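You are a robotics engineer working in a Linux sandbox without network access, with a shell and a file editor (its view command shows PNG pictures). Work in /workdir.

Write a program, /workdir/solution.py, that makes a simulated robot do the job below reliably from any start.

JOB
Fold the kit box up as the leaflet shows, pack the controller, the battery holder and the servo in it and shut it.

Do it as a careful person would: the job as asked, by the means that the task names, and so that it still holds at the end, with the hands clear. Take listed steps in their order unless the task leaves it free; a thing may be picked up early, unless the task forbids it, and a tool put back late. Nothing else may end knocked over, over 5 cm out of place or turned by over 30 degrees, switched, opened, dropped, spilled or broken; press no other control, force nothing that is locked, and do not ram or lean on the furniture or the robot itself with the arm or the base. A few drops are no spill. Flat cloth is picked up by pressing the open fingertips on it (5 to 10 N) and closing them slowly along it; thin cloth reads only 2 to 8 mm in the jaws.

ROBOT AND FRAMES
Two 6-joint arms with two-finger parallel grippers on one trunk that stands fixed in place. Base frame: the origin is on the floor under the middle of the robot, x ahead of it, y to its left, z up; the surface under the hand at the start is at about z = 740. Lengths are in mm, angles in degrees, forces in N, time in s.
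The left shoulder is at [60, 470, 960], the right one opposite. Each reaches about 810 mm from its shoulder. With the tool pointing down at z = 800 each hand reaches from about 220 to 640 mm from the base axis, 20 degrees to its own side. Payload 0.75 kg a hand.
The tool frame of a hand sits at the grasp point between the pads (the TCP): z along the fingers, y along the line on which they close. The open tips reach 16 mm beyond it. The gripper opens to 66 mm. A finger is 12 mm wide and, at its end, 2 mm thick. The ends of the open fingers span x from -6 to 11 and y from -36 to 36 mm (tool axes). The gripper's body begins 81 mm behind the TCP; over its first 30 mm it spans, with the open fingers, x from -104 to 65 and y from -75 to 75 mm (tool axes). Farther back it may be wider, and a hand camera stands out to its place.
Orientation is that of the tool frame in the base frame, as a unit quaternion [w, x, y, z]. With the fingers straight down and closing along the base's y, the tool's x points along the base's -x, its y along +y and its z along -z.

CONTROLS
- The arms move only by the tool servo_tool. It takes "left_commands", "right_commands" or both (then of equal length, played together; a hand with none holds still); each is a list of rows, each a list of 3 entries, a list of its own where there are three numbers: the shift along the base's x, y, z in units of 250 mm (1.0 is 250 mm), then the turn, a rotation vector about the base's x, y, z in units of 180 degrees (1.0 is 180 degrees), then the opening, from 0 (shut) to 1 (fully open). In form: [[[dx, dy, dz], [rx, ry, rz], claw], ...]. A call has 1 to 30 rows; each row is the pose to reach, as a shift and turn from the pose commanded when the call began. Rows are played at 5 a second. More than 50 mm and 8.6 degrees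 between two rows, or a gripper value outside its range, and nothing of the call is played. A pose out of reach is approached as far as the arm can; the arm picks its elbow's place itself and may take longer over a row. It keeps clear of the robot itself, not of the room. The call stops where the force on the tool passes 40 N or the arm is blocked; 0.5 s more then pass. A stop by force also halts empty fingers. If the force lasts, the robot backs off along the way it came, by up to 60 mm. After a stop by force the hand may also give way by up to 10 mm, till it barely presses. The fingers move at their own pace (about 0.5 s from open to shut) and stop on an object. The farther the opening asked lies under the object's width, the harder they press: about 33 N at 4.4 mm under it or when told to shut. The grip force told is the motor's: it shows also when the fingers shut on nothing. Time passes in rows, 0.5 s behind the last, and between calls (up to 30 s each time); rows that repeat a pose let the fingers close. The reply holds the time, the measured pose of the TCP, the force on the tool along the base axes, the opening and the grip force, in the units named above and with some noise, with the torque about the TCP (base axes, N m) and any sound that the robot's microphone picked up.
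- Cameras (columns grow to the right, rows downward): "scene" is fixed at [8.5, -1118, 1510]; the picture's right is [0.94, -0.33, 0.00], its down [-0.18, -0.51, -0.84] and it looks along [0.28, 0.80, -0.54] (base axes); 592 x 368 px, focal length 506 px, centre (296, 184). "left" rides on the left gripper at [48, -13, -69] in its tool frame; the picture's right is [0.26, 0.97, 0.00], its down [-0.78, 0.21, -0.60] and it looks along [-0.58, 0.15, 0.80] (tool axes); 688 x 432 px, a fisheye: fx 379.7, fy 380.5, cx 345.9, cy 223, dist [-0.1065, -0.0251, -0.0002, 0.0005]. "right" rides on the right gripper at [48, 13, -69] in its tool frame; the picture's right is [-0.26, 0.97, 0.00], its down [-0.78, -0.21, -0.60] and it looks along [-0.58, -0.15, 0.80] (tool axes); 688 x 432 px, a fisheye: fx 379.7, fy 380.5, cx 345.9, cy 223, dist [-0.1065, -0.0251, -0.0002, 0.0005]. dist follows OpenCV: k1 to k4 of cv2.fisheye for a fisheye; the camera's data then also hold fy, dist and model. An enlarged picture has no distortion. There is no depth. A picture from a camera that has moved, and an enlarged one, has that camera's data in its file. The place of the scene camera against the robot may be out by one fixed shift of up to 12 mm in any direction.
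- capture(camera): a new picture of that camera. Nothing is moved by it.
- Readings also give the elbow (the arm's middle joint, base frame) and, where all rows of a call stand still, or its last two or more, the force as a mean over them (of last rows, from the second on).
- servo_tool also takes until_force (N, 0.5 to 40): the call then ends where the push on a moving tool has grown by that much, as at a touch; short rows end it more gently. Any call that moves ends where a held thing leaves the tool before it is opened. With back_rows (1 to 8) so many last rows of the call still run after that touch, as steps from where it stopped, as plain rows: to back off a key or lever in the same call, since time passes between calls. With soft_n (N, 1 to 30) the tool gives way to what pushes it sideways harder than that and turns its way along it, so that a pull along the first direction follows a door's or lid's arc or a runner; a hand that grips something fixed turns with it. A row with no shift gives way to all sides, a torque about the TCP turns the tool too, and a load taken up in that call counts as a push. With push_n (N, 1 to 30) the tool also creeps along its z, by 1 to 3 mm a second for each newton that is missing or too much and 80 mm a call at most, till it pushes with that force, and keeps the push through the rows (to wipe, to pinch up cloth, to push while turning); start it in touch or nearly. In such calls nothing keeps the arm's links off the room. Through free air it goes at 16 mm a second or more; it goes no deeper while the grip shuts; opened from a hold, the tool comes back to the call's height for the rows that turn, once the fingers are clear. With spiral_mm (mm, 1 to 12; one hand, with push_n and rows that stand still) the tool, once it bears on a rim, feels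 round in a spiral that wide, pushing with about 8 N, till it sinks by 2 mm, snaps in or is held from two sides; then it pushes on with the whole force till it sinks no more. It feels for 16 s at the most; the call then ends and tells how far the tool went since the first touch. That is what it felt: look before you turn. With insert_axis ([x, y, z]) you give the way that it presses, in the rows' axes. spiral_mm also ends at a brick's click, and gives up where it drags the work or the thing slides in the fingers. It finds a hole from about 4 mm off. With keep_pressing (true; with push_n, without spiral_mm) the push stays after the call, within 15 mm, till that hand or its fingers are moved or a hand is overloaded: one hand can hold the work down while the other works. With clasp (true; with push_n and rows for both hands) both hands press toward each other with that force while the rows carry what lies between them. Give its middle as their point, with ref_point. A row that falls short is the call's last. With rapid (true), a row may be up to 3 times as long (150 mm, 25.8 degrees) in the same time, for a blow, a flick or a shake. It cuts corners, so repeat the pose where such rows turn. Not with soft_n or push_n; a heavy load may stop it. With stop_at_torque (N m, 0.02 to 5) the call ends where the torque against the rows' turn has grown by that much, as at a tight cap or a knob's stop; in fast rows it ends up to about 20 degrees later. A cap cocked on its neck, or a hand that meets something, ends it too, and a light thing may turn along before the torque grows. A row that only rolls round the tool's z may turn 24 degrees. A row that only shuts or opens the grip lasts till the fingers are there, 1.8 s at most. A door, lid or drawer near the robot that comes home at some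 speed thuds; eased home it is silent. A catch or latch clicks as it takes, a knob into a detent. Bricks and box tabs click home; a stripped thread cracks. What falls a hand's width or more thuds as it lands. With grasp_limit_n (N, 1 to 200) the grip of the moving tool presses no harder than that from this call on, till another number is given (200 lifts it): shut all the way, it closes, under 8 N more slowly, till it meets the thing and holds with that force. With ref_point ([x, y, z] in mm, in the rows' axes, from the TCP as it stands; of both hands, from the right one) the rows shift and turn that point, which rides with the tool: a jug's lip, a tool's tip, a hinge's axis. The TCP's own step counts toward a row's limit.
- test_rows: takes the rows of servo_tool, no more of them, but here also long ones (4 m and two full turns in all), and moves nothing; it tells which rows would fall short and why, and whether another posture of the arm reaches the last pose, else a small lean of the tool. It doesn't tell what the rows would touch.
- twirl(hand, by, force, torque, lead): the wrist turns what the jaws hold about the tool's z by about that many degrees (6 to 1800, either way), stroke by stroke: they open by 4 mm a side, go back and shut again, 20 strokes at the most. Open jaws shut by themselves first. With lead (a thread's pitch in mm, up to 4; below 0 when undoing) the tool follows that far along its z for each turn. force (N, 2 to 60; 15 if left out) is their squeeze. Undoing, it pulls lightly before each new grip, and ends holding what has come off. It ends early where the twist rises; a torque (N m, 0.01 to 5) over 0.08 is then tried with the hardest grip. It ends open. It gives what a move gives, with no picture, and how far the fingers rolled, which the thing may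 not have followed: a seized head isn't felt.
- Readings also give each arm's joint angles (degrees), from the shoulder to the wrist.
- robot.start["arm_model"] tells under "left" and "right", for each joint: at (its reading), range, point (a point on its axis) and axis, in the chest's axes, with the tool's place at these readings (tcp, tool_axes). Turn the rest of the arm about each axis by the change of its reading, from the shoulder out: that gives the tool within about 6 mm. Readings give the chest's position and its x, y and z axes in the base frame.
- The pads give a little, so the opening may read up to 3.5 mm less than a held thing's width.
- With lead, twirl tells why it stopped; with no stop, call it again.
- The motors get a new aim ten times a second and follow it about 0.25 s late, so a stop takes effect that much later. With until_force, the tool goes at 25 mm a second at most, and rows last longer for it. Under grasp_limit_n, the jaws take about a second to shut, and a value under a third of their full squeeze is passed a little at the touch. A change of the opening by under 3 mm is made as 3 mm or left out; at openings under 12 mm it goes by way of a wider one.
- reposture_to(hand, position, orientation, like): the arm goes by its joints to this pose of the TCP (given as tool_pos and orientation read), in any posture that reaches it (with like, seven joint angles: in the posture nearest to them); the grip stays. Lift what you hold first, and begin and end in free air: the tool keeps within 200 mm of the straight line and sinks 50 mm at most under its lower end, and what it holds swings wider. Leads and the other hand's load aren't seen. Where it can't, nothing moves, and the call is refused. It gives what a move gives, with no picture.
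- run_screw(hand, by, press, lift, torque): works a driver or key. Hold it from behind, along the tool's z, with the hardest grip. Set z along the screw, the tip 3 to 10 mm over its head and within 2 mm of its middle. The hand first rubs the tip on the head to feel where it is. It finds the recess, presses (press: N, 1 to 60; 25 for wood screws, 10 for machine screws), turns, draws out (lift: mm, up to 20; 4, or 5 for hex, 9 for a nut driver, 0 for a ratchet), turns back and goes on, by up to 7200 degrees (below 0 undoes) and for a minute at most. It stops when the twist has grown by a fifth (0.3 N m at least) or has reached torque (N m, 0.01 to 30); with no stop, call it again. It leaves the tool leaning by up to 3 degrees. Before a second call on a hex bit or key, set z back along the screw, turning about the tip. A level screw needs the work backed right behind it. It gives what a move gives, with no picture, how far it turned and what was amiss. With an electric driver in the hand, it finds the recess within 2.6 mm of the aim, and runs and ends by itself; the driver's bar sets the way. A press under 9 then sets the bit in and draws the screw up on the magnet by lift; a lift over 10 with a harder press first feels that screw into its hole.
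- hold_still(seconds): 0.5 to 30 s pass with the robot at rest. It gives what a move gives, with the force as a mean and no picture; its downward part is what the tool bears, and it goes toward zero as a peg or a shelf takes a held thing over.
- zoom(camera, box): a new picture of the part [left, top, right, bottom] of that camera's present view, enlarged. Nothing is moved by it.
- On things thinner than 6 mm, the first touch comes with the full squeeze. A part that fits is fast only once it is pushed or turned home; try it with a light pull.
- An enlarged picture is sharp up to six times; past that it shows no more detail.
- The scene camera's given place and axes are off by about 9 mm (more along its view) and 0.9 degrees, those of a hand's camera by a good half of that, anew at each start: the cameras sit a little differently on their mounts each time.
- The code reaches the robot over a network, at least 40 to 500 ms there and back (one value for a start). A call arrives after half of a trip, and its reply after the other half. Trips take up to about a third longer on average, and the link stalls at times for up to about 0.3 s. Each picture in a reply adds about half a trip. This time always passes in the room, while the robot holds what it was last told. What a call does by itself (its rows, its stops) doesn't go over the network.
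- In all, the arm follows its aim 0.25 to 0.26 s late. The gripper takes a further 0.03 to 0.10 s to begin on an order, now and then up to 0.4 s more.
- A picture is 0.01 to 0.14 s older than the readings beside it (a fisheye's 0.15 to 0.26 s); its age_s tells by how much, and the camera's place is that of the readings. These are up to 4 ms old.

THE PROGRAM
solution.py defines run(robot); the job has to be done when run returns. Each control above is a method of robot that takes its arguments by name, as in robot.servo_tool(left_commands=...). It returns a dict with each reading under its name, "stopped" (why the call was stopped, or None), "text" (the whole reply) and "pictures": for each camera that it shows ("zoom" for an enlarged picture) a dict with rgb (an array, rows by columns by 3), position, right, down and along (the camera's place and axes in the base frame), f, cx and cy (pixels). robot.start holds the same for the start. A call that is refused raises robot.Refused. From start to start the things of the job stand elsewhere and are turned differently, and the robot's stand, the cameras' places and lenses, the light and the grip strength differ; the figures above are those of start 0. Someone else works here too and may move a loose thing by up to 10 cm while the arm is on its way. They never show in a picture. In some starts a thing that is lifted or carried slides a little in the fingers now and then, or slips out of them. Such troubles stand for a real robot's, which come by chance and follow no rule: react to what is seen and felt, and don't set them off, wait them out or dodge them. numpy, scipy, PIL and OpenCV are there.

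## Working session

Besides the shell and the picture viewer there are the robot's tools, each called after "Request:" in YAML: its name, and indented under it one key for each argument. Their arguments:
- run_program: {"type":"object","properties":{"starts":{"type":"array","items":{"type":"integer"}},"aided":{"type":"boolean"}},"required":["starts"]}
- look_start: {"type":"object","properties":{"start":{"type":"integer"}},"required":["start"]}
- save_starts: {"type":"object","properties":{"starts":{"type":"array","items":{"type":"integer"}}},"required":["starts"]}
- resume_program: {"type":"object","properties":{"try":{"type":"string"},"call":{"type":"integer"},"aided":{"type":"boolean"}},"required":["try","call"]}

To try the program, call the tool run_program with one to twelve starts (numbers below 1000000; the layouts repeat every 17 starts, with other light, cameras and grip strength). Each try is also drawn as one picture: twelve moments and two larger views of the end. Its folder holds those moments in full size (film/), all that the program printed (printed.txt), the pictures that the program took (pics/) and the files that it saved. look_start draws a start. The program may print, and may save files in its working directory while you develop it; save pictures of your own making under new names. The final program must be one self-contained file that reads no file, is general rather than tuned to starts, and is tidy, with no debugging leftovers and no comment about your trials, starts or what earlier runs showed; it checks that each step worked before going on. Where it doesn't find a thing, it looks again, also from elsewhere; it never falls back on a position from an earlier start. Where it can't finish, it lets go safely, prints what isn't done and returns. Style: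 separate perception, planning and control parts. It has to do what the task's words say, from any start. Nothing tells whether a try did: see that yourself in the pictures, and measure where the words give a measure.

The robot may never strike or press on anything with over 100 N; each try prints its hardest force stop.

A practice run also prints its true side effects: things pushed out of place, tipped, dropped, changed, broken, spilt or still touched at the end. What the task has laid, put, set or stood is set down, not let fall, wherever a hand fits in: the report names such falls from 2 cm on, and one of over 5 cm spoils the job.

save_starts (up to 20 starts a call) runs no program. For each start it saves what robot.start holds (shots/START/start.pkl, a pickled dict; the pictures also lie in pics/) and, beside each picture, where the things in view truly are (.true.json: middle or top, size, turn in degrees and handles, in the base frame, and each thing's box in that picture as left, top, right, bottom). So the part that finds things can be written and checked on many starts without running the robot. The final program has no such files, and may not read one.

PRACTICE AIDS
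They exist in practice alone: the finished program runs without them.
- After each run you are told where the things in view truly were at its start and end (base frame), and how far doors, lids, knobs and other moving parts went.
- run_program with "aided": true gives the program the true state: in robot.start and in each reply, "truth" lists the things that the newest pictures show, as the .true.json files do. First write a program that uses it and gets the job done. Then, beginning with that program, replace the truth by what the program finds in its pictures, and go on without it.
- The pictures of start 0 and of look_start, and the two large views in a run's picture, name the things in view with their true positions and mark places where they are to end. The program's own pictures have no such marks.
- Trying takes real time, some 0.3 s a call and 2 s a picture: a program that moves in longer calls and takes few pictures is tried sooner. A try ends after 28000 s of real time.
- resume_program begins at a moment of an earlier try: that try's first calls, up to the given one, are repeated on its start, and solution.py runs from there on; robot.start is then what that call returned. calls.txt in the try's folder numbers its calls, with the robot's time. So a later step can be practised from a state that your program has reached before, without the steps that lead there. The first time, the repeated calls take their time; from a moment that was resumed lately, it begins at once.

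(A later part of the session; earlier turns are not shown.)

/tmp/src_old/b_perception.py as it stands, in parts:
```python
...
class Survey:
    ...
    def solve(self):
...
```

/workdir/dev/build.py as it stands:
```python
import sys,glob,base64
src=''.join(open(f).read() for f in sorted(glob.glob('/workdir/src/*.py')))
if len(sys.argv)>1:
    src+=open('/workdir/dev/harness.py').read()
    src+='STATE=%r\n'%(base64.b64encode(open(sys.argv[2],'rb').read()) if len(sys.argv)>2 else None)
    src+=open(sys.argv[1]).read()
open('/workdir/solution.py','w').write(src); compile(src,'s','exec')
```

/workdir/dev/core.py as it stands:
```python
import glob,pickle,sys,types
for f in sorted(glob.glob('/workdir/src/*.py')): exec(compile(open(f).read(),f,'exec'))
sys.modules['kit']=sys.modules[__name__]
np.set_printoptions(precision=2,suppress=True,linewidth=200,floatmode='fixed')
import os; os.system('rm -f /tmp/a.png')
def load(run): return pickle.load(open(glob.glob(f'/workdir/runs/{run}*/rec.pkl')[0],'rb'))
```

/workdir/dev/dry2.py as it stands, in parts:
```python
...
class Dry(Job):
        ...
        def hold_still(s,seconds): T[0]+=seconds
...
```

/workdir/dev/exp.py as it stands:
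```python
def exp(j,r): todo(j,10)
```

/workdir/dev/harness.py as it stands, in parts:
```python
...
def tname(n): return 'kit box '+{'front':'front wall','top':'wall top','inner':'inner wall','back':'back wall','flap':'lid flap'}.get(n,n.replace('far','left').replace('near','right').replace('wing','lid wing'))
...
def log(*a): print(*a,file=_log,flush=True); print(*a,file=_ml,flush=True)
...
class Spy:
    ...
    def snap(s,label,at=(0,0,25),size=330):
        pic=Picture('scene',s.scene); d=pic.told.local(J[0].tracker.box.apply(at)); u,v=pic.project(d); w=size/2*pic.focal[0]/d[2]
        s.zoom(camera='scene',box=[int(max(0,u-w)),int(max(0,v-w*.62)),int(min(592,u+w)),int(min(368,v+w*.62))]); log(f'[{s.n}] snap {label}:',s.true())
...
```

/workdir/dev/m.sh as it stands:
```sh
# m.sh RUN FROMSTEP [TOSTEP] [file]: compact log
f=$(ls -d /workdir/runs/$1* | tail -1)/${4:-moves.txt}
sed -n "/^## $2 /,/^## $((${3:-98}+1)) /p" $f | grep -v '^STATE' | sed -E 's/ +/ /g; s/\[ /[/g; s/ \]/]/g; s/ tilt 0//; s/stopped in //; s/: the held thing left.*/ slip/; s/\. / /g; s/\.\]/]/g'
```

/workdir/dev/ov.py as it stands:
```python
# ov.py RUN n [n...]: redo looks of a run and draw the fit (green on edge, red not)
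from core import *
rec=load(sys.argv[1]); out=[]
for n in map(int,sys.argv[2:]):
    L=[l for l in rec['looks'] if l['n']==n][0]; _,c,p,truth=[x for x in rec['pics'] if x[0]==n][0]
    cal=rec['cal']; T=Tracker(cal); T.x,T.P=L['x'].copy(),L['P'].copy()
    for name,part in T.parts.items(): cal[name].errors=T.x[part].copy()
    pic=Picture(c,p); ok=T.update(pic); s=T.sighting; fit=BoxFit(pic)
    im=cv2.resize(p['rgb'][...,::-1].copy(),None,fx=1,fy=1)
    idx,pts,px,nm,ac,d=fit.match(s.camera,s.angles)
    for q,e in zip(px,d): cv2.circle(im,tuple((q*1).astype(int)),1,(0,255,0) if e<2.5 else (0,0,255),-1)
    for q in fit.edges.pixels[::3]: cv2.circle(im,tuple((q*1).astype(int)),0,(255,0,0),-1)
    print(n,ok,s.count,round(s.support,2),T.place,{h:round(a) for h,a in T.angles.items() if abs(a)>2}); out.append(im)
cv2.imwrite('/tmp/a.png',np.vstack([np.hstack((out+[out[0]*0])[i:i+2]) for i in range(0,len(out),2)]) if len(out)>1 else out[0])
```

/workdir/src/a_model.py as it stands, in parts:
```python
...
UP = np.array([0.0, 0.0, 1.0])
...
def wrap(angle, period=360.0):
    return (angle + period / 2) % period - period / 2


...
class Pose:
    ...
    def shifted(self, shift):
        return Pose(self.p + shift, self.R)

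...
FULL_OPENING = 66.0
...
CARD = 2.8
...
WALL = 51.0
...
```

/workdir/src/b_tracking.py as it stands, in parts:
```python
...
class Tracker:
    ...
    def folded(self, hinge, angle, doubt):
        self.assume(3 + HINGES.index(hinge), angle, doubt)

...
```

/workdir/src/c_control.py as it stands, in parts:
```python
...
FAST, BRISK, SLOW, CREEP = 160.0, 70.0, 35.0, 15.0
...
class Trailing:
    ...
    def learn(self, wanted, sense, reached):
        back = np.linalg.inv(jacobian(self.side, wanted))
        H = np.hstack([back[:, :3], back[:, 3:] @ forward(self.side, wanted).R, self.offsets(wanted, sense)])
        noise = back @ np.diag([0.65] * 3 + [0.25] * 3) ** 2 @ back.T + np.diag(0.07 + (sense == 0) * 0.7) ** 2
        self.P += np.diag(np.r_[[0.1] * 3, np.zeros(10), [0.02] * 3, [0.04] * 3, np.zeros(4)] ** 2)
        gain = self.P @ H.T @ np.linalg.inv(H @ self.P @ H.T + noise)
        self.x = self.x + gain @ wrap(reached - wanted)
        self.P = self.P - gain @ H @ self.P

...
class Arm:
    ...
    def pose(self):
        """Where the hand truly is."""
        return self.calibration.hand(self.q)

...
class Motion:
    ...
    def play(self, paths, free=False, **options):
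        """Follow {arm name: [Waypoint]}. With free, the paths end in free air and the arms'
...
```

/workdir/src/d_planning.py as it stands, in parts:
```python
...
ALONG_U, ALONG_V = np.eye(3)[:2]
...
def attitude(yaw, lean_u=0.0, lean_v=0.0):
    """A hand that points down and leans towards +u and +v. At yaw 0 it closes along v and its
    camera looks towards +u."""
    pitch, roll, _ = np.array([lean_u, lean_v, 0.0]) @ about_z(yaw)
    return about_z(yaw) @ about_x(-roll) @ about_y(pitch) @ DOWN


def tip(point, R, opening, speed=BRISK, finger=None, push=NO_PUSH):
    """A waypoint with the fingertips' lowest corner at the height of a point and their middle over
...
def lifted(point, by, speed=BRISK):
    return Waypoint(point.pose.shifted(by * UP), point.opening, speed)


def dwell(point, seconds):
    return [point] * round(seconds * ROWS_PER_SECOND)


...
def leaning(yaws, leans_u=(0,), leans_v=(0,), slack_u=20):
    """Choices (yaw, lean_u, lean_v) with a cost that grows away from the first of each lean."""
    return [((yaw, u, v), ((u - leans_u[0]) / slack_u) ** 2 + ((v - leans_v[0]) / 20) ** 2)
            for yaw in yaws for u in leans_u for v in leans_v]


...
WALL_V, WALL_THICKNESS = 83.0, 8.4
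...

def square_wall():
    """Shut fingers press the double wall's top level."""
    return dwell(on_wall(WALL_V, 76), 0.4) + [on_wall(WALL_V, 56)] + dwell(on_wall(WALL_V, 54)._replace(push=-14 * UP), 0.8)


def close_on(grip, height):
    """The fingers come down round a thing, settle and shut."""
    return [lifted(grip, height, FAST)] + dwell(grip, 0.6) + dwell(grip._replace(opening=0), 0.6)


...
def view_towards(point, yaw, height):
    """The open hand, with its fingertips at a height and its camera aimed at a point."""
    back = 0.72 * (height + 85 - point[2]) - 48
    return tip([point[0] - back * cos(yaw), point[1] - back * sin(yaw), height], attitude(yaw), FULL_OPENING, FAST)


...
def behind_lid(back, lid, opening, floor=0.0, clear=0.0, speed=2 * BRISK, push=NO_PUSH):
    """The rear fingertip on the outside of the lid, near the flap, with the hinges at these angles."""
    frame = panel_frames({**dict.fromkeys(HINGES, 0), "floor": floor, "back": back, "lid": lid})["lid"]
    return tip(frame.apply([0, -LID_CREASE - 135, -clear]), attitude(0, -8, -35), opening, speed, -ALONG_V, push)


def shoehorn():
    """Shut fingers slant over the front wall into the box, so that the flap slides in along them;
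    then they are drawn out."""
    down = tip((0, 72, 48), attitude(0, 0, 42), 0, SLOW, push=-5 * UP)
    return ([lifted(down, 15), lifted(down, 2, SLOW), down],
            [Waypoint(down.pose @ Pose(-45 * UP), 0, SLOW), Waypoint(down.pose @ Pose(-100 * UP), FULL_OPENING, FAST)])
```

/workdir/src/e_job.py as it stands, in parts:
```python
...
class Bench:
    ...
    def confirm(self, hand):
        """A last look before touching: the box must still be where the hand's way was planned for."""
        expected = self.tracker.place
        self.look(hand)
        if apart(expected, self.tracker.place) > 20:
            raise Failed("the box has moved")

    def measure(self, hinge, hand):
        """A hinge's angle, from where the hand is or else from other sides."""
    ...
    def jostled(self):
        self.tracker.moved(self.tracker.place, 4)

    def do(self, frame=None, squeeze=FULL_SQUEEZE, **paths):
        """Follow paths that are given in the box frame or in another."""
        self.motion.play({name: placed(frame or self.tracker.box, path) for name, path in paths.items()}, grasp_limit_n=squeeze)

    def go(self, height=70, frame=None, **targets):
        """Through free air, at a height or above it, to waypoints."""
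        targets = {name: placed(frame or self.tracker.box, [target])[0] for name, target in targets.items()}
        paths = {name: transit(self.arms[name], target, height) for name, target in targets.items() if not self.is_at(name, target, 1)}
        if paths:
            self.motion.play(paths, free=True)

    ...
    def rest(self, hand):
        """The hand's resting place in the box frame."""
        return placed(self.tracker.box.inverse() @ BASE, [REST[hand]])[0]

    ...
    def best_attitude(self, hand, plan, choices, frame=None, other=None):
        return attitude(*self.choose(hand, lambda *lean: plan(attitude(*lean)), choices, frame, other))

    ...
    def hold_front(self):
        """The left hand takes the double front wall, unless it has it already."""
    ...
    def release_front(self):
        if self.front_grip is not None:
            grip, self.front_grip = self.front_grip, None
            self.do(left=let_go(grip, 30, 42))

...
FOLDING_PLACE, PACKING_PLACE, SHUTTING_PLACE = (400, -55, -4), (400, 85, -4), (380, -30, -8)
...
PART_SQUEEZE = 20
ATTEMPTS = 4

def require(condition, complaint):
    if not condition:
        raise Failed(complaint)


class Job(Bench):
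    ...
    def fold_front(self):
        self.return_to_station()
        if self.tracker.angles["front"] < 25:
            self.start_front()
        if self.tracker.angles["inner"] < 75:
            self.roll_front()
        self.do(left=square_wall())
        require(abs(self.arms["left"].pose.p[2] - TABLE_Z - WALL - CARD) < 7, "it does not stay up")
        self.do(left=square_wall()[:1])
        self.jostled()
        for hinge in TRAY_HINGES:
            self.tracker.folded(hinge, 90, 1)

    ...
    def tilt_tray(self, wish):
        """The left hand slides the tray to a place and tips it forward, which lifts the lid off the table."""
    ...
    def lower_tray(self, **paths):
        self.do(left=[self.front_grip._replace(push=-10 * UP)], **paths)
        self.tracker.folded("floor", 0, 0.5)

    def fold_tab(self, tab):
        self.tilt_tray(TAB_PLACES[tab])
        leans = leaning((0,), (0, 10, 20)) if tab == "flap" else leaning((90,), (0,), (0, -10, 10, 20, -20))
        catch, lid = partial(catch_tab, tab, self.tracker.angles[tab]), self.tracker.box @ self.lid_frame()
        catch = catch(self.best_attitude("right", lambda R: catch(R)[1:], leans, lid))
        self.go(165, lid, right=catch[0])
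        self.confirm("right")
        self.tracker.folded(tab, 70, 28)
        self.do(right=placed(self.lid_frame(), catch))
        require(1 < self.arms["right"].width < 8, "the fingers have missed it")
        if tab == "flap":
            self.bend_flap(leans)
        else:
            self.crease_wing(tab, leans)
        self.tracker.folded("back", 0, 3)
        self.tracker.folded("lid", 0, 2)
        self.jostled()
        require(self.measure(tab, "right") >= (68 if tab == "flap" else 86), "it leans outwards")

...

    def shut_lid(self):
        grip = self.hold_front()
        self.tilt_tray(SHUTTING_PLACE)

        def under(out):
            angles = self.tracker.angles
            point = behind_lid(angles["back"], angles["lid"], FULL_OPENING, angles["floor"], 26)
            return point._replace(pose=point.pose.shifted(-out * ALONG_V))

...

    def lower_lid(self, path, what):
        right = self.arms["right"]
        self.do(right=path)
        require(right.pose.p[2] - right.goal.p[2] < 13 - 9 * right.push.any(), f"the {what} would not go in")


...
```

View /tmp/a.png

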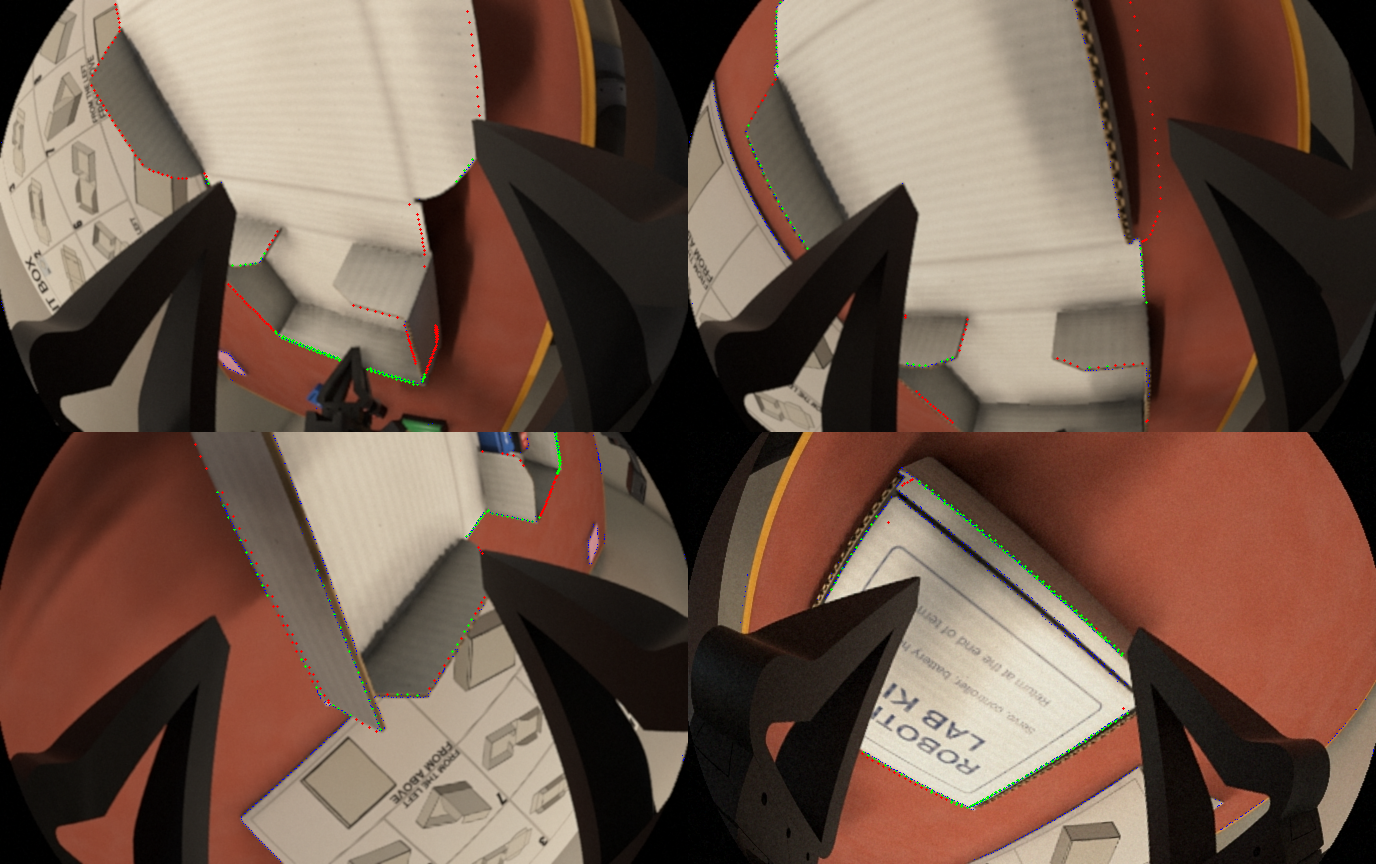

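```bash
cd /workdir && python3 - <<'EOF'
p='src/d_planning.py'; s=open(p).read()
a=s.index('def square_wall'); b=s.index('def close_on(')
s=s[:a]+'''def square_wall(R):
    """Shut fingers, set across the double wall's top, press it level."""
    down = tip((0, WALL_V - 2, WALL + CARD), R, 0, SLOW, push=-14 * UP)
    return [lifted(down, 22), lifted(down, 2, SLOW)] + dwell(down, 0.8)


'''+s[b:]
open(p,'w').write(s)
p='src/e_job.py'; s=open(p).read()
s=s.replace('''        self.do(left=square_wall())
''','''        path = square_wall(self.best_attitude("left", square_wall, leaning((90, -90), (0, -10))))
        self.go(left=path[0])
        self.do(left=path)
''').replace("self.do(left=square_wall()[:1])","self.do(left=path[:1])")
a=s.index('    def shut_lid'); b=s.index('    def lower_lid')
s=s[:a]+'''    def lid_turn(self):
        """How far the lid has come over: 0 on the table, 180 when shut."""
        return self.tracker.angles["back"] + self.tracker.angles["lid"]

    def shut_lid(self):
        home = behind_lid(89, 90, 0, speed=SLOW)
        if self.lid_turn() < 160:
            self.raise_lid()
            self.tuck_in()
        else:
            self.go(130, left=self.rest("left"), right=lifted(home, 70))
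        self.lower_lid([home, home._replace(push=-8 * UP)], "lid")
        self.robot.hold_still(seconds=8)
        self.do(right=[home, lifted(home, 20, SLOW)])
        self.go(left=view_towards((0, 20, 50), -75, 110), right=self.rest("right"))
        self.tracker.folded("back", 88, 1)
        self.tracker.folded("lid", 90, 20)
        self.jostled()
        self.measure("lid", "left")
        require(self.lid_turn() > 174, "it comes open again")

    def raise_lid(self):
        """The right hand goes behind the lid and stands it up while the left hand holds the tray."""
        def behind(out):
            angles = self.tracker.angles
            point = behind_lid(angles["back"], angles["lid"], FULL_OPENING, angles["floor"], 26)
            return point._replace(pose=point.pose.shifted(-out * ALONG_V))

        self.hold_front()
        if self.lid_turn() < 35:
            self.tilt_tray(SHUTTING_PLACE)
        self.go(165, right=lifted(behind(45), 60 * (self.lid_turn() < 35)))
        self.confirm("right")
        self.do(right=[behind(45), behind(0)])
        way = [behind_lid(back, 0, FULL_OPENING) for back in (22, 37, 50, 62, 75, 88) if back > self.lid_turn()]
        self.tracker.folded("back", 60, 20)
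        self.tracker.folded("lid", 40, 25)
        self.lower_tray(right=way + [behind_lid(89, 10, FULL_OPENING)])
        self.release_front()

    def tuck_in(self):
        guide, away = shoehorn()
        self.go(0, left=guide[0])
        self.do(left=guide)
        self.lower_lid([behind_lid(89, lid, opening, speed=BRISK) for lid, opening in ((22, 66), (35, 66), (45, 30), (55, 0))], "wings")
        self.lower_lid([behind_lid(89, lid, 0, speed=SLOW) for lid in (65, 72, 78, 82)], "flap")
        self.do(left=away)

'''+s[b:]
s=s.replace("ATTEMPTS = 4","ATTEMPTS = 5").replace("self.motion.play(paths, free=True)","self.motion.play(paths, free=True)")
s=s.replace('(68 if tab == "flap" else 86)','(68 if tab == "flap" else 87.5)')
open(p,'w').write(s)
p='src/c_control.py'; s=open(p).read()
s=s.replace('''        gain = self.P @ H.T @ np.linalg.inv(H @ self.P @ H.T + noise)
        self.x = self.x + gain @ wrap(reached - wanted)
''','''        miss, spread = wrap(reached - wanted), H @ self.P @ H.T + noise
        surprise = max(1, miss @ np.linalg.solve(spread, miss) / 15)
        gain = self.P @ H.T @ np.linalg.inv(surprise * spread)
        self.x = self.x + gain @ miss
''')
open(p,'w').write(s)
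EOF
grep -h '~' runs/066_start1/moves.txt | sed -E 's/ +/ /g; s/\[ /[/g; s/ F .*//' | head -24
```

```text
 2 t4 l~ [-125 140 152] e [-0.5 -2. 1.9]
 2 t4 r~ [13 -168 152] e [-0.8 1.4 2.3]
 5 t6 l~ [-23 239 117] e [0.2 2.5 -7.6]
 5 t6 r~ [171 -128 121] e [0.7 -2.5 -1.5]
 8 t9 l~ [-60 187 114] e [1.9 0.2 2.9]
 8 t9 r~ [78 -113 109] e [-0.1 -0.4 -2.3]
 11 t13 l~ [-315 449 171] e [-0.3 -2.4 1.3]
 11 t13 r~ [87 -106 134] e [0. 1.8 1.4]
 13 t17 l~ [-76 274 81] e [-0.1 1.5 0.5]
 16 t22 l~ [-99 439 13] e [3.5 2.5 -0.6]
 19 t26 l~ [-111 423 79] e [-1.7 -0.1 -1.6]
 21 t28 l~ [9 392 85] e [-1.4 0.6 1.7]
 24 t34 l~ [-28 506 15] e [1.6 -0.6 -1.4]
 27 t38 l~ [-40 492 83] e [0.1 -0.7 -0. ]
 29 t40 r~ [119 -100 39] e [-1.1 -1.3 -0.8]
 29 t40 l~ [-63 291 86] e [1.8 1.2 0.1]
 36 t57 l~ [-5 75 9] e [-4.8 4.9 -6.3]
 36 t57 r~ [113 -52 59] e [-2.6 -2. -3.3]
 43 t76 r~ [-119 -95 39] e [0.7 3.6 0.1]
 43 t76 l~ [-16 169 87] e [2.3 -2.5 0.4]
 48 t90 l~ [-1 72 12] e [-1.1 1.9 -2.7]
 48 t90 r~ [-116 -51 57] e [-0.7 -0.8 -1. ]
 55 t109 l~ [1 115 17] e [0.7 -0.3 2.4]
 55 t109 r~ [-106 -122 57] e [1. -1. -1.8]
```

```bash
cd /workdir && echo 'def exp(j,r): todo(j,0,retry=True)' > dev/exp.py && python3 dev/build.py dev/exp.py && cd dev && python3 dry2.py 0 5 | tail -5
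```

```text
 60s start_side:334 | r 531 q5=18 JUMP 28 TABLE 18
 227s hold_front:109 | l 538 HANDS 33
 229s hold_front:111 | l 519 HANDS 32
 231s tilt_tray:443 | l 516 HANDS 34
  398s stations 400,-4 400,-4 392,-14 400,-2 400,-2 400,-4 380,-8 cpu 3
```

Request:
run_program:
  starts: [17,22,24]
  aided: true

```text
start 17: the program ran to its end; ended at 525 s after 242 calls; force stops 5, the hardest at 53 N; side effects: none; picture: runs/069_start17/film.png
truly, at the start (base frame, mm): kit box middle [347.0, -101.0, 741.0], turned -146.0 degrees; controller middle [559.0, 183.0, 750.0], turned -108.0 degrees; kit box inside top [348.0, -102.0, 743.0], turned -146.0 degrees; battery holder middle [430.0, 149.0, 750.0], turned 51.0 degrees; servo middle [293.0, 199.0, 750.0], turned 78.0 degrees; kit box right side middle [250.0, -167.0, 741.0], turned to 0.0 degrees (shut 90.0, open 0.0); kit box back wall middle [410.0, -193.0, 741.0], turned to -0.0 degrees (shut 90.0, open 0.0); kit box front wall middle [283.0, -8.0, 741.0], turned to -0.0 degrees (shut 90.0, open 0.0); kit box right back ear middle [313.0, -259.0, 741.0], turned to 0.0 degrees (shut 90.0, open 0.0); kit box left side middle [443.0, -35.0, 741.0], turned to 0.0 degrees (shut 90.0, open 0.0); kit box right front ear middle [187.0, -74.0, 741.0], turned to -0.0 degrees (shut 90.0, open 0.0); kit box wall top middle [267.0, 16.0, 741.0], turned to -0.0 degrees (shut 90.0, open 0.0); kit box left back ear middle [506.0, -127.0, 741.0], turned to 0.0 degrees (shut 90.0, open 0.0); kit box inner wall middle [251.0, 39.0, 741.0], turned to -0.0 degrees (shut 90.0, open 0.0); kit box left front ear middle [379.0, 58.0, 741.0], turned to -0.0 degrees (shut 90.0, open 0.0); kit box lid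 middle [471.0, -282.0, 741.0], turned to 0.0 degrees (shut 90.0, open 0.0)
truly, at the end (base frame, mm): kit box middle [376.0, -1.0, 741.0], turned 174.0 degrees; controller middle [366.0, -47.0, 753.0], turned 173.0 degrees; kit box inside top [376.0, -3.0, 743.0], turned 174.0 degrees; battery holder middle [337.0, 28.0, 753.0], turned -6.0 degrees; servo middle [410.0, 20.0, 753.0], turned 83.0 degrees; kit box lid flap middle [359.0, -163.0, 939.0], turned to 81.0 degrees (shut 90.0, open 0.0); kit box wall top middle [384.0, 82.0, 792.0], turned to 94.1 degrees (shut 90.0, open 0.0); kit box lid middle [360.0, -153.0, 853.0], turned to 26.4 degrees (shut 90.0, open 0.0); kit box front wall middle [385.0, 85.0, 767.0], turned to 89.5 degrees (shut 90.0, open 0.0); kit box inner wall middle [384.0, 78.0, 767.0], turned to 85.1 degrees (shut 90.0, open 0.0); kit box left lid wing middle [447.0, -145.0, 863.0], turned to 92.7 degrees (shut 90.0, open 0.0); kit box right lid wing middle [276.0, -127.0, 863.0], turned to 92.4 degrees (shut 90.0, open 0.0); kit box right side middle [285.0, 8.0, 767.0], turned to 89.9 degrees (shut 90.0, open 0.0); kit box back wall middle [365.0, -106.0, 759.0], turned to 43.0 degrees (shut 90.0, open 0.0); kit box left side middle [467.0, -11.0, 767.0], turned to 89.8 degrees (shut 90.0, open 0.0); kit box left back ear middle [430.0, -91.0, 767.0], turned to 89.8 degrees (shut 90.0, open 0.0)
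truly, parts that move: kit box right side turns from 90 (shut) to 0 (open) degrees: 0 at the start, -0.3 to 156.1 on the way, 89.9 at the end; kit box back wall turns from 90 (shut) to 0 (open) degrees: -0 at the start, -0.7 to 46 on the way, 43 at the end; kit box front wall turns from 90 (shut) to 0 (open) degrees: -0 at the start, -0 to 90.6 on the way, 89.5 at the end; kit box right back ear turns from 90 (shut) to 0 (open) degrees: 0 at the start, -62.8 to 153.4 on the way, 89.9 at the end; kit box left side turns from 90 (shut) to 0 (open) degrees: 0 at the start, 0 to 156.4 on the way, 89.8 at the end; kit box right front ear turns from 90 (shut) to 0 (open) degrees: -0 at the start, -62.9 to 151.2 on the way, 89.6 at the end; kit box wall top turns from 90 (shut) to 0 (open) degrees: -0 at the start, -0 to 96.8 on the way, 94.1 at the end; kit box left back ear turns from 90 (shut) to 0 (open) degrees: 0 at the start, -62.7 to 153.3 on the way, 89.8 at the end
Could not shut the lid: stopped in row 8 (right hand): the force on the tool passed its limit at 40 N (the readings are from after the stop); the commanded pose is now the measured one.
Could not shut the lid: stopped in row 6 (left hand): the force on the tool passed its limit at 53 N (the readings are from after the stop); the commanded pose is now the measured one.
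Could not shut the lid: stopped in row 6 (left hand): the force on the tool passed its limit at 47 N (the readings are from after the stop); the commanded pose is now the measured one.
Could not shut the lid: stopped in row 6 (left hand): the force on the tool passed its limit at 47 N (the readings are from after the stop); the commanded pose is now the measured one.
Could not shut the lid: stopped in row 6 (left hand): the force on the tool passed its limit at 46 N (the readings are from after the stop); the commanded pose is now the measured one.

start 22: the program ran to its end; ended at 436 s after 197 calls; force stops 2, the hardest at 40 N; side effects: none; picture: runs/069_start22/film.png
truly, at the start (base frame, mm): kit box middle [400.0, -238.0, 741.0], turned 151.0 degrees; controller middle [506.0, -9.0, 750.0], turned -158.0 degrees; kit box inside top [400.0, -239.0, 743.0], turned 151.0 degrees; battery holder middle [338.0, 175.0, 750.0], turned -144.0 degrees; servo middle [453.0, 95.0, 750.0], turned -124.0 degrees; kit box right side middle [298.0, -181.0, 741.0], turned to 0.0 degrees (shut 90.0, open 0.0); kit box back wall middle [347.0, -336.0, 741.0], turned to -0.0 degrees (shut 90.0, open 0.0); kit box right back ear middle [244.0, -279.0, 741.0], turned to 0.0 degrees (shut 90.0, open 0.0); kit box front wall middle [454.0, -139.0, 741.0], turned to -0.0 degrees (shut 90.0, open 0.0); kit box right front ear middle [352.0, -83.0, 741.0], turned to -0.0 degrees (shut 90.0, open 0.0); kit box wall top middle [468.0, -114.0, 741.0], turned to -0.0 degrees (shut 90.0, open 0.0); kit box left side middle [503.0, -294.0, 741.0], turned to 0.0 degrees (shut 90.0, open 0.0); kit box inner wall middle [482.0, -89.0, 741.0], turned to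 -0.0 degrees (shut 90.0, open 0.0); kit box left back ear middle [449.0, -392.0, 741.0], turned to 0.0 degrees (shut 90.0, open 0.0); kit box left front ear middle [557.0, -195.0, 741.0], turned to -0.0 degrees (shut 90.0, open 0.0); kit box lid middle [295.0, -430.0, 741.0], turned to 0.0 degrees (shut 90.0, open 0.0)
truly, at the end (base frame, mm): kit box middle [412.0, -85.0, 741.0], turned -180.0 degrees; controller middle [526.0, 325.0, 750.0], turned -113.0 degrees; kit box inside top [412.0, -87.0, 743.0], turned -180.0 degrees; battery holder middle [332.0, 264.0, 750.0], turned -144.0 degrees; servo middle [455.0, 264.0, 750.0], turned -80.0 degrees; kit box right lid wing middle [330.0, -308.0, 763.0], turned to 101.3 degrees (shut 90.0, open 0.0); kit box wall top middle [411.0, -2.0, 792.0], turned to 93.6 degrees (shut 90.0, open 0.0); kit box lid middle [413.0, -304.0, 744.0], turned to -2.0 degrees (shut 90.0, open 0.0); kit box right back ear middle [349.0, -168.0, 767.0], turned to 90.3 degrees (shut 90.0, open 0.0); kit box front wall middle [411.0, 2.0, 767.0], turned to 89.5 degrees (shut 90.0, open 0.0); kit box inner wall middle [411.0, -5.0, 767.0], turned to 85.6 degrees (shut 90.0, open 0.0); kit box back wall middle [412.0, -197.0, 743.0], turned to 2.3 degrees (shut 90.0, open 0.0); kit box left lid wing middle [499.0, -307.0, 764.0], turned to 93.0 degrees (shut 90.0, open 0.0); kit box left back ear middle [475.0, -169.0, 767.0], turned to 88.3 degrees (shut 90.0, open 0.0); kit box lid flap middle [413.0, -407.0, 744.0], turned to 0.4 degrees (shut 90.0, open 0.0); kit box right side middle [320.0, -86.0, 767.0], turned to 90.1 degrees (shut 90.0, open 0.0)
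truly, parts that move: kit box right side turns from 90 (shut) to 0 (open) degrees: 0 at the start, 0 to 159.5 on the way, 90.1 at the end; kit box back wall turns from 90 (shut) to 0 (open) degrees: -0 at the start, -0.8 to 30.6 on the way, 2.3 at the end; kit box right back ear turns from 90 (shut) to 0 (open) degrees: 0 at the start, -73.7 to 155.5 on the way, 90.3 at the end; kit box front wall turns from 90 (shut) to 0 (open) degrees: -0 at the start, -0 to 90.6 on the way, 89.5 at the end; kit box right front ear turns from 90 (shut) to 0 (open) degrees: -0 at the start, -73.8 to 150.3 on the way, 89.6 at the end; kit box wall top turns from 90 (shut) to 0 (open) degrees: -0 at the start, -0 to 97.4 on the way, 93.6 at the end; kit box left side turns from 90 (shut) to 0 (open) degrees: 0 at the start, 0 to 150.3 on the way, 89.7 at the end; kit box inner wall turns from 90 (shut) to 0 (open) degrees: -0 at the start, -0 to 100.5 on the way, 85.6 at the end
Could not raise one side: it lies flat again.
Could not fold up the near wing: stopped in row 14 (right hand): the force on the tool passed its limit at 40 N (the readings are from after the stop); the commanded pose is now the measured one.
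Could not fold up the near wing: the left hand has shut on 0 mm, not on 8 mm.
Could not fold up the near wing: the left hand has shut on 0 mm, not on 8 mm.
Could not fold up the near wing: the left hand has shut on 0 mm, not on 8 mm.
Could not fold up the near wing: the left hand has shut on 0 mm, not on 8 mm.

start 24: the program ran to its end; ended at 321 s after 149 calls; force stops 0; side effects: none; picture: runs/069_start24/film.png
truly, at the start (base frame, mm): kit box middle [351.0, -104.0, 741.0], turned 157.0 degrees; controller middle [344.0, 179.0, 750.0], turned 138.0 degrees; kit box inside top [351.0, -106.0, 743.0], turned 157.0 degrees; battery holder middle [517.0, 268.0, 750.0], turned -95.0 degrees; servo middle [356.0, 290.0, 750.0], turned -73.0 degrees; kit box back wall middle [307.0, -207.0, 741.0], turned to -0.0 degrees (shut 90.0, open 0.0); kit box right side middle [244.0, -58.0, 741.0], turned to 0.0 degrees (shut 90.0, open 0.0); kit box front wall middle [396.0, -1.0, 741.0], turned to -0.0 degrees (shut 90.0, open 0.0); kit box left side middle [459.0, -151.0, 741.0], turned to 0.0 degrees (shut 90.0, open 0.0); kit box wall top middle [407.0, 26.0, 741.0], turned to -0.0 degrees (shut 90.0, open 0.0); kit box right back ear middle [200.0, -160.0, 741.0], turned to 0.0 degrees (shut 90.0, open 0.0); kit box right front ear middle [289.0, 46.0, 741.0], turned to -0.0 degrees (shut 90.0, open 0.0); kit box left back ear middle [414.0, -253.0, 741.0], turned to 0.0 degrees (shut 90.0, open 0.0); kit box left front ear middle [503.0, -47.0, 741.0], turned to -0.0 degrees (shut 90.0, open 0.0); kit box inner wall middle [419.0, 52.0, 741.0], turned to -0.0 degrees (shut 90.0, open 0.0); kit box lid middle [264.0, -305.0, 741.0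], turned to 0.0 degrees (shut 90.0, open 0.0)
truly, at the end (base frame, mm): kit box middle [391.0, -55.0, 741.0], turned 179.0 degrees; controller middle [432.0, 359.0, 750.0], turned -176.0 degrees; kit box inside top [391.0, -57.0, 743.0], turned 179.0 degrees; battery holder middle [517.0, 268.0, 750.0], turned -95.0 degrees; servo middle [356.0, 290.0, 750.0], turned -73.0 degrees; kit box wall top middle [393.0, 28.0, 792.0], turned to 92.5 degrees (shut 90.0, open 0.0); kit box lid middle [385.0, -274.0, 754.0], turned to -2.5 degrees (shut 90.0, open 0.0); kit box front wall middle [393.0, 32.0, 767.0], turned to 89.5 degrees (shut 90.0, open 0.0); kit box inner wall middle [393.0, 25.0, 767.0], turned to 86.7 degrees (shut 90.0, open 0.0); kit box right lid wing middle [278.0, -274.0, 754.0], turned to 0.1 degrees (shut 90.0, open 0.0); kit box lid flap middle [383.0, -376.0, 762.0], turned to 0.0 degrees (shut 90.0, open 0.0); kit box back wall middle [388.0, -167.0, 745.0], turned to 6.9 degrees (shut 90.0, open 0.0); kit box left lid wing middle [492.0, -280.0, 754.0], turned to 0.1 degrees (shut 90.0, open 0.0); kit box right back ear middle [326.0, -136.0, 767.0], turned to 91.2 degrees (shut 90.0, open 0.0); kit box left back ear middle [451.0, -139.0, 767.0], turned to 91.0 degrees (shut 90.0, open 0.0); kit box right side middle [299.0, -53.0, 767.0], turned to 90.2 degrees (shut 90.0, open 0.0)
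truly, parts that move: kit box back wall turns from 90 (shut) to 0 (open) degrees: -0 at the start, -0.3 to 29.2 on the way, 6.9 at the end; kit box right side turns from 90 (shut) to 0 (open) degrees: 0 at the start, -0.1 to 157.2 on the way, 90.2 at the end; kit box front wall turns from 90 (shut) to 0 (open) degrees: -0 at the start, -0 to 90.7 on the way, 89.5 at the end; kit box left side turns from 90 (shut) to 0 (open) degrees: 0 at the start, -0.2 to 156.6 on the way, 90.4 at the end; kit box wall top turns from 90 (shut) to 0 (open) degrees: -0 at the start, -0 to 97.4 on the way, 92.5 at the end; kit box right back ear turns from 90 (shut) to 0 (open) degrees: 0 at the start, -66.5 to 157.1 on the way, 91.2 at the end; kit box right front ear turns from 90 (shut) to 0 (open) degrees: -0 at the start, -66.6 to 147.3 on the way, 89.6 at the end; kit box left back ear turns from 90 (shut) to 0 (open) degrees: 0 at the start, -63.4 to 156.6 on the way, 91 at the end
Could not raise the other side: it lies flat again.
Could not roll in the front wall: it does not stay up.
Could not roll in the front wall: it does not stay up.
Could not roll in the front wall: it does not stay up.
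Could not roll in the front wall: it does not stay up.
Could not roll in the front wall: it does not stay up.
```

```bash
cd /workdir; sh dev/m.sh 069_start17 17 | head -42; echo; sh dev/m.sh 069_start24 10 | sed -n '12,40p'
```

```text
## 17 shut the lid
 182 t424 l~ [0 84 65] e [-0.4 1.2 -2.8] F [4 -3 3] w66.0 0N
[183] look l ok 38 0.66 [398.2 85.1 -4.1] T388,87,-3 
 184 t427 l [1 83 27] e [1.3 -0.2 0.8] F [1 -1 8] w8.4 27N
 185 t430 l [-4 -31 29] e [0 2.5 -0.1] F [-11 14 2] w8.4 27N
 186 t431 l [-1 92 27] e [-1 1.3 0.3] F [10 -8 12] w8.6 27N
 186 t431 r [30 -280 165] e [1.3 -1.2 0.1] F [0 1 -10] w66.0 0N
 187 t434 r~ [0 -283 158] e [0.4 1.1 0.2] F [2 0 8] w66.0 0N
[188] look r ok 195 0.94 [378.5 -29.5 -7.5] T370,-23,-6 back=3
 189 t436 r [-1 -244 92] e [-1 -4.3 0.5] F [-10 -7 4] w66.0 0N
 190 t439 l [2 85 27] e [1.6 2.1 0.3] F [-8 9 16] w8.4 27N
 190 t439 r [0 -42 207] e [0.4 -1.1 -0.2] F [-9 -13 -2] w66.0 0N
 191 t441 l [0 84 67] e [-0.3 1 -1.2] F [0 2 -8] w30.5 0N
 192 t443 l~ [0 73 65] e [0 0.7 0.4] F [14 -8 -6] w0.0 21N
 193 t445 l [-1 73 51] e [-0.5 0.9 1.5] F [-2 2 13] w0.0 21N
 194 t447 r [2 22 138] e [1.5 1.4 2.7] F [3 3 7] w0.0 21N
 !! 195 row 8 (right hand): the force on the tool passed its limit at 40 N (the readings are from after the []
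 195 t449 r [2 36 120] e [0 0 0] F [-3 -4 -1] w0.2 0N
 196 t451 l [-1 75 58] e [-0.3 0.6 -6.8] F [8 -6 -11] w19.7 0N
 197 t452 l [-1 75 66] e [-0.3 0.2 -7.2] F [10 -6 -11] w38.9 0N
 198 t454 l [-5 87 118] e [-4 11.9 -32.4] F [3 5 -23] w56.9 0N
 199 t456 r [3 36 146] e [-0.3 -1.8 -4.1] F [-1 -2 -9] w19.9 0N
 200 t459 l~ [-40 140 147] e [-1.4 0.7 -3.1] F [12 -9 -2] w64.1 0N
 200 t459 r~ [11 -243 148] e [-0.8 1.4 -1.9] F [11 12 -4] w66.0 0N
[201] look l ok 120 0.71 [381.5 -28.3 -6.8] T375,-8,-6 top=89/95 inner=90/84 back=60?/46 lid=40?/28 flap=74/81
[202] look r FAIL 41 0.36 [381.5 -28.3 -6.8] T375,-8,-6 top=89/95 inner=90/84 back=60?/46 lid=40?/28 flap=74/81
 203 t464 l~ [0 83 69] e [0.3 -0.2 0.8] F [2 -2 4] w64.1 0N
[204] look l FAIL 11 0.21 [381.5 -28.3 -6.8] T375,-8,-6 top=89/95 inner=90/84 back=60? lid=40?/28 flap=74/81
 !! 205 row 6 (left hand): the force on the tool passed its limit at 53 N (the readings are from after the []
 205 t467 l [2 78 57] e [0 0 0] F [-2 1 -1] w38.6 0N
 206 t469 l [0 80 67] e [-1.9 2.4 -4.7] F [-2 0 -7] w58.8 0N
 207 t470 l [-2 82 77] e [-1.5 1.7 -5.5] F [0 1 -8] w65.8 0N
 208 t472 l [-3 85 145] e [-0.9 3.4 -4.7] F [0 0 -8] w65.8 0N
 209 t474 r [4 -247 151] e [-0.4 -0.7 -3] F [0 -2 -10] w66.0 0N
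 210 t476 l~ [-40 140 146] e [-0.4 1.9 -4] F [12 -12 -2] w65.8 0N
 210 t476 r~ [5 -247 148] e [-0.8 -0 -2.4] F [1 1 4] w66.0 0N
[211] look l ok 120 0.70 [382.9 -22.4 -6.8] T375,-2,-6 top=89/94 inner=90/85 back=58?/44 lid=20?/27 flap=74/81
[212] look r FAIL 39 0.32 [382.9 -22.4 -6.8] T375,-2,-6 top=89/94 inner=90/85 back=58?/44 lid=20?/27 flap=74/81
 213 t481 l~ [-1 84 69] e [-0.9 0.6 0.3] F [2 -1 4] w65.8 0N
[214] look l FAIL 13 0.22 [382.9 -22.4 -6.8] T375,-2,-6 top=89/94 inner=90/85 back=58? lid=20?/27 flap=74/81
 !! 215 row 6 (left hand): the force on the tool passed its limit at 47 N (the readings are from after the []
 215 t484 l [2 79 56] e [0 0 0] F [-1 3 0] w36.0 1N

 !! 98 row 14 (left hand) slip
 99 t231 l [4 81 24] e [4.5 0.8 11.3] F [-10 16 17] w16.4 30N
 100 t238 l [1 85 13] e [0.7 2.3 0.6] F [-18 24 9] w8.4 29N
 101 t239 r [-2 -36 39] e [-2.1 -1.3 -4.8] F [9 8 -8] w0.0 23N
 !! 102 ['heard: click, click']
 102 t243 l [-1 84 72] e [-1.3 1.1 -4.5] F [-1 2 -9] w30.1 0N
 103 t245 l~ [-3 82 72] e [-2.9 0.9 -4.2] F [0 -1 -6] w0.0 3N
 104 t247 l [-2 82 47] e [-2.3 1.4 -7.5] F [-9 11 20] w0.0 3N
 105 t249 l [-1 82 60] e [0.8 -0.2 -1.7] F [-1 2 -9] w20.1 0N
 106 t250 l [0 81 73] e [1.4 -1 -2.4] F [0 0 -8] w40.0 0N
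 107 t252 l [0 81 148] e [0.3 -0.6 -2.1] F [-1 1 -9] w60.1 0N
 108 t253 r [-4 -37 52] e [-1.5 0.2 -4.5] F [1 0 -8] w20.1 0N
 109 t254 r [-5 -38 62] e [-1.1 -1.2 -5.3] F [-1 -1 -9] w40.0 0N
 110 t257 r [-6 -40 146] e [-0.9 -1.9 -4.3] F [0 0 -9] w60.1 0N
 111 t260 l~ [-53 168 148] e [0.5 -0.5 -1.6] F [15 -16 0] w66.0 0N
 111 t260 r~ [-31 -219 146] e [-2.4 -0.5 -3.8] F [12 10 -4] w66.0 0N
[112] look l FAIL 112 0.43 [400.9 -57.6 -3.6] T401,-63,-3 front=90?/89 top=90?/90 inner=90?/89 ns=91 nfe=86/90
[113] look r ok 192 0.80 [396.2 -58 -3.4] T401,-63,-3 front=84/89 top=82?/90 inner=89?/89 ns=91 nfe=86/90
 114 t264 l~ [0 81 76] e [0.3 -0.2 0.2] F [-13 17 2] w0.0 26N
 115 t266 l [-2 83 47] e [-2.3 2 -7.6] F [-6 9 19] w0.0 26N
 116 t268 l [-1 83 60] e [0.8 -0.1 -1.3] F [-1 2 -8] w20.1 0N
 117 t269 l [-1 82 73] e [0.6 -0.9 -2.4] F [-2 2 -8] w40.0 0N
 118 t271 l [0 82 149] e [0.5 0.4 -1.2] F [-1 2 -9] w60.1 0N
 119 t272 r [-29 -219 151] e [-0.1 0.6 -0.3] F [1 0 -10] w66.0 0N
 120 t275 l~ [-46 168 150] e [1.4 -0.9 0.4] F [14 -16 -1] w66.0 0N
 120 t275 r~ [-25 -217 150] e [0.4 0.8 -0.5] F [-10 -8 -1] w66.0 0N
[121] look l ok 132 0.57 [393.9 -93.7 -1.9] T400,-62,-3 front=84/89 top=82?/91 inner=89?/88 nfe=86/90
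[122] look r ok 198 0.83 [394.8 -56.7 -3.1] T400,-62,-3 front=84/89 top=78?/91 inner=88?/88 nfe=86/90
 123 t280 l~ [0 80 76] e [-0 -0.9 -0.5] F [-13 19 2] w0.0 25N
```

```bash
cd /workdir && sh dev/m.sh 069_start22 11 | head -48
```

```text
## 11 fold up the far wing
 132 t311 l~ [0 85 65] e [-0.3 2 -3.2] F [4 -5 4] w65.9 0N
[133] look l ok 43 0.81 [400.1 -56.2 -6.3] T400,-60,-7 
 134 t314 l [0 83 29] e [-0.1 0 1.8] F [1 -4 7] w8.6 24N
 135 t315 l [2 91 30] e [0.3 1.5 -0.8] F [12 -16 -6] w8.6 24N
 136 t317 l [-2 94 28] e [-2.2 2.8 -0.6] F [13 -10 10] w8.6 24N
 136 t317 r [13 -40 162] e [-1.4 0.5 -3.3] F [-1 1 -9] w65.9 0N
 137 t320 r~ [108 -193 181] e [-3 -2 -2.1] F [-17 -11 -3] w60.2 0N
[138] look r ok 251 0.89 [389.8 -48.5 -13.9] T391,-45,-15 back=8
 139 t325 r [98 -212 121] e [1.5 0.4 -2.4] F [16 11 -2] w2.9 24N
 141 t337 l [1 84 28] e [0.5 1 -0.8] F [-4 5 16] w8.6 24N
 141 t337 r [67 -238 83] e [4.1 -0.6 -3.7] F [0 1 -8] w65.9 0N
[142] look r ok 114 0.91 [391.3 -50.6 -13.6] T390,-52,-14 back=1 fw=93/93
## 12 fold up the near wing
 143 t339 l [-10 85 31] e [-0.7 -1.4 1] F [-13 15 2] w8.6 24N
 144 t340 l [-2 92 27] e [-2 0.5 -1] F [11 -17 8] w8.6 24N
 144 t340 r [4 -248 163] e [1.4 -2.1 -2] F [0 0 -9] w65.9 0N
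 145 t342 r~ [-111 -205 169] e [0.2 -0.5 -0.9] F [5 13 -2] w60.2 0N
[146] look r ok 184 0.59 [397.4 -50.7 -1.7] T398,-47,-2 back=2
 147 t348 r [-95 -219 107] e [1.5 0.7 -1.3] F [1 0 -11] w2.9 24N
 !! 149 row 14 (right hand): the force on the tool passed its limit at 40 N (the readings are from after th []
 149 t358 l [3 84 27] e [0 0 0] F [2 -4 2] w8.6 24N
 149 t358 r [-41 -238 8] e [0 0 0] F [0 1 6] w50.6 2N
 150 t360 l [2 84 41] e [-0.4 -0.2 -1.3] F [6 -10 -8] w28.5 0N
 151 t361 l [0 86 51] e [-2 1.6 -5.4] F [-2 0 -7] w48.6 0N
 152 t363 l [-2 87 146] e [-2.2 1.6 -4.5] F [0 -1 -8] w65.6 0N
 153 t365 r [-41 -238 21] e [-0.5 -0.6 -2.3] F [-1 -2 -10] w65.9 0N
 154 t366 r [-43 -238 36] e [-1.3 0.1 0.1] F [0 -2 -10] w65.9 0N
 155 t368 r [-44 -238 133] e [-0.9 0.2 -3.9] F [-1 0 -10] w65.9 0N
 156 t371 l~ [-45 167 147] e [-0.9 3.3 -3.4] F [11 -16 -1] w65.6 0N
 156 t371 r~ [-31 -226 148] e [1 -1.3 -1.9] F [-11 -7 -1] w65.9 0N
[157] look l FAIL 14 0.14 [397.4 -50.7 -1.7] T399,-51,0 nw=70?/102
[158] look r ok 131 0.51 [400.3 -58.1 2] T399,-51,0 nw=98/102
 159 t376 l~ [-2 86 64] e [-2 2.7 -4.3] F [-7 12 3] w65.6 0N
[160] look l ok 41 0.49 [400.9 -60.7 1.9] T399,-51,0 nw=98/102
 161 t379 l [8 76 55] e [8.3 -7 28.1] F [-5 8 27] w0.0 19N
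 162 t381 l [8 75 68] e [-0.2 -0.6 -1.7] F [1 0 -8] w19.8 0N
 163 t382 l [9 73 80] e [0.6 -2.7 -3.2] F [0 0 -7] w40.0 0N
 164 t384 l [8 72 149] e [-0.8 -1.2 -0.6] F [1 0 -8] w60.2 0N
 165 t385 r [-47 -213 153] e [-0.3 -0.2 -1] F [0 1 -9] w65.9 0N
 166 t387 l~ [-36 174 150] e [0.5 -1.6 0.4] F [4 -8 -4] w65.9 0N
 166 t387 r~ [-50 -212 151] e [-0.7 -0 1] F [13 7 -2] w65.9 0N
[167] look l FAIL 29 0.29 [400.9 -60.7 1.9] T406,-68,0 top=89/93 inner=90/86 nw=98/101
[168] look r ok 142 0.51 [402.5 -74.7 2.3] T406,-68,0 top=89/93 inner=90/86 nw=98/101
 169 t391 l~ [-1 85 67] e [-1.1 1.7 -1.3] F [-7 17 3] w65.9 0N
[170] look l ok 40 0.49 [403.3 -77.5 2.1] T406,-68,0 top=89/93 inner=90/86 nw=98/101
 171 t395 l [8 78 55] e [8.5 -5.3 28] F [-1 0 27] w0.0 18N
 172 t396 l [8 75 70] e [-0.2 -2.4 0.6] F [1 0 -9] w19.8 0N
```

```bash
cd /workdir && grep STATE runs/069_start17/log.txt | tail -2; cat > dev/exp.py <<'EOF'
def exp(j,r):
    def st(l):
        t={x['name']:x for x in r.truth or []}
        log(l,' '.join(f"{h}={t[tname(h)]['now']:.0f}" for h in ('back','lid','flap') if tname(h) in t),[t[n]['centre'] for n in ('kit box front wall','kit box right side') if n in t][:1])
    j.raise_lid()
    guide, away = shoehorn()
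    j.go(0, left=guide[0]); j.do(left=guide)
    j.lower_lid([behind_lid(89, lid, opening, speed=BRISK) for lid, opening in ((22, 66), (35, 66), (45, 30), (55, 0))], "wings"); r.snap('55',(0,50,60),250); st('55')
    def at(v,z,sp=SLOW): return tip((0,v,z),attitude(0,0,42),0,sp)
    j.do(left=[at(76,62),at(102,80,BRISK)]); st('out')
    j.do(right=[behind_lid(89, lid, 0, speed=SLOW) for lid in (63,70)]); r.snap('70',(0,50,60),250); st('70')
    j.do(left=[at(84,80),at(76,77)]); st('half')
    j.do(left=[at(69,75)]); r.snap('in',(0,50,60),250); st('in')
    j.do(left=[at(71,60,25)],right=[behind_lid(89, lid, 0, speed=SLOW) for lid in (75,80)]); r.snap('down',(0,50,60),250); st('down')
    j.do(left=[at(100,75),at(135,120,FAST)]); st('away')
    home = behind_lid(89, 90, 0, speed=SLOW)
    j.lower_lid([home, home._replace(push=-8 * UP)], "lid"); st('home')
    j.do(right=[home, lifted(home, 20, SLOW)]); st('up')
EOF
python3 dev/build.py dev/exp.py runs/069_start17/state_17.pkl; cd dev; python3 ov.py 069_start22 157 158 160 167
```

```text
STATE 16 call 171 t 401.9
STATE 17 call 181 t 419.5
157 False 14 0.14 [397.43 -50.71  -1.73] {'floor': 17, 'front': 89, 'top': 89, 'inner': 90, 'far side': 90, 'far front ear': 90, 'far back ear': 89, 'far wing': 93, 'near side': 90, 'near front ear': 90, 'near back ear': 90, 'near wing': 70}
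158 True 131 0.51 [400.31 -58.09   2.05] {'floor': 17, 'front': 89, 'top': 89, 'inner': 90, 'far side': 90, 'far front ear': 90, 'far back ear': 89, 'far wing': 93, 'near side': 90, 'near front ear': 90, 'near back ear': 90, 'near wing': 98}
160 True 41 0.49 [400.86 -60.72   1.90] {'floor': 17, 'front': 89, 'top': 89, 'inner': 90, 'far side': 90, 'far front ear': 90, 'far back ear': 89, 'far wing': 93, 'near side': 90, 'near front ear': 90, 'near back ear': 90, 'near wing': 98}
167 False 29 0.29 [400.86 -60.72   1.90] {'floor': 17, 'front': 89, 'top': 89, 'inner': 90, 'far side': 90, 'far front ear': 90, 'far back ear': 89, 'far wing': 93, 'near side': 90, 'near front ear': 90, 'near back ear': 90, 'near wing': 98}
```

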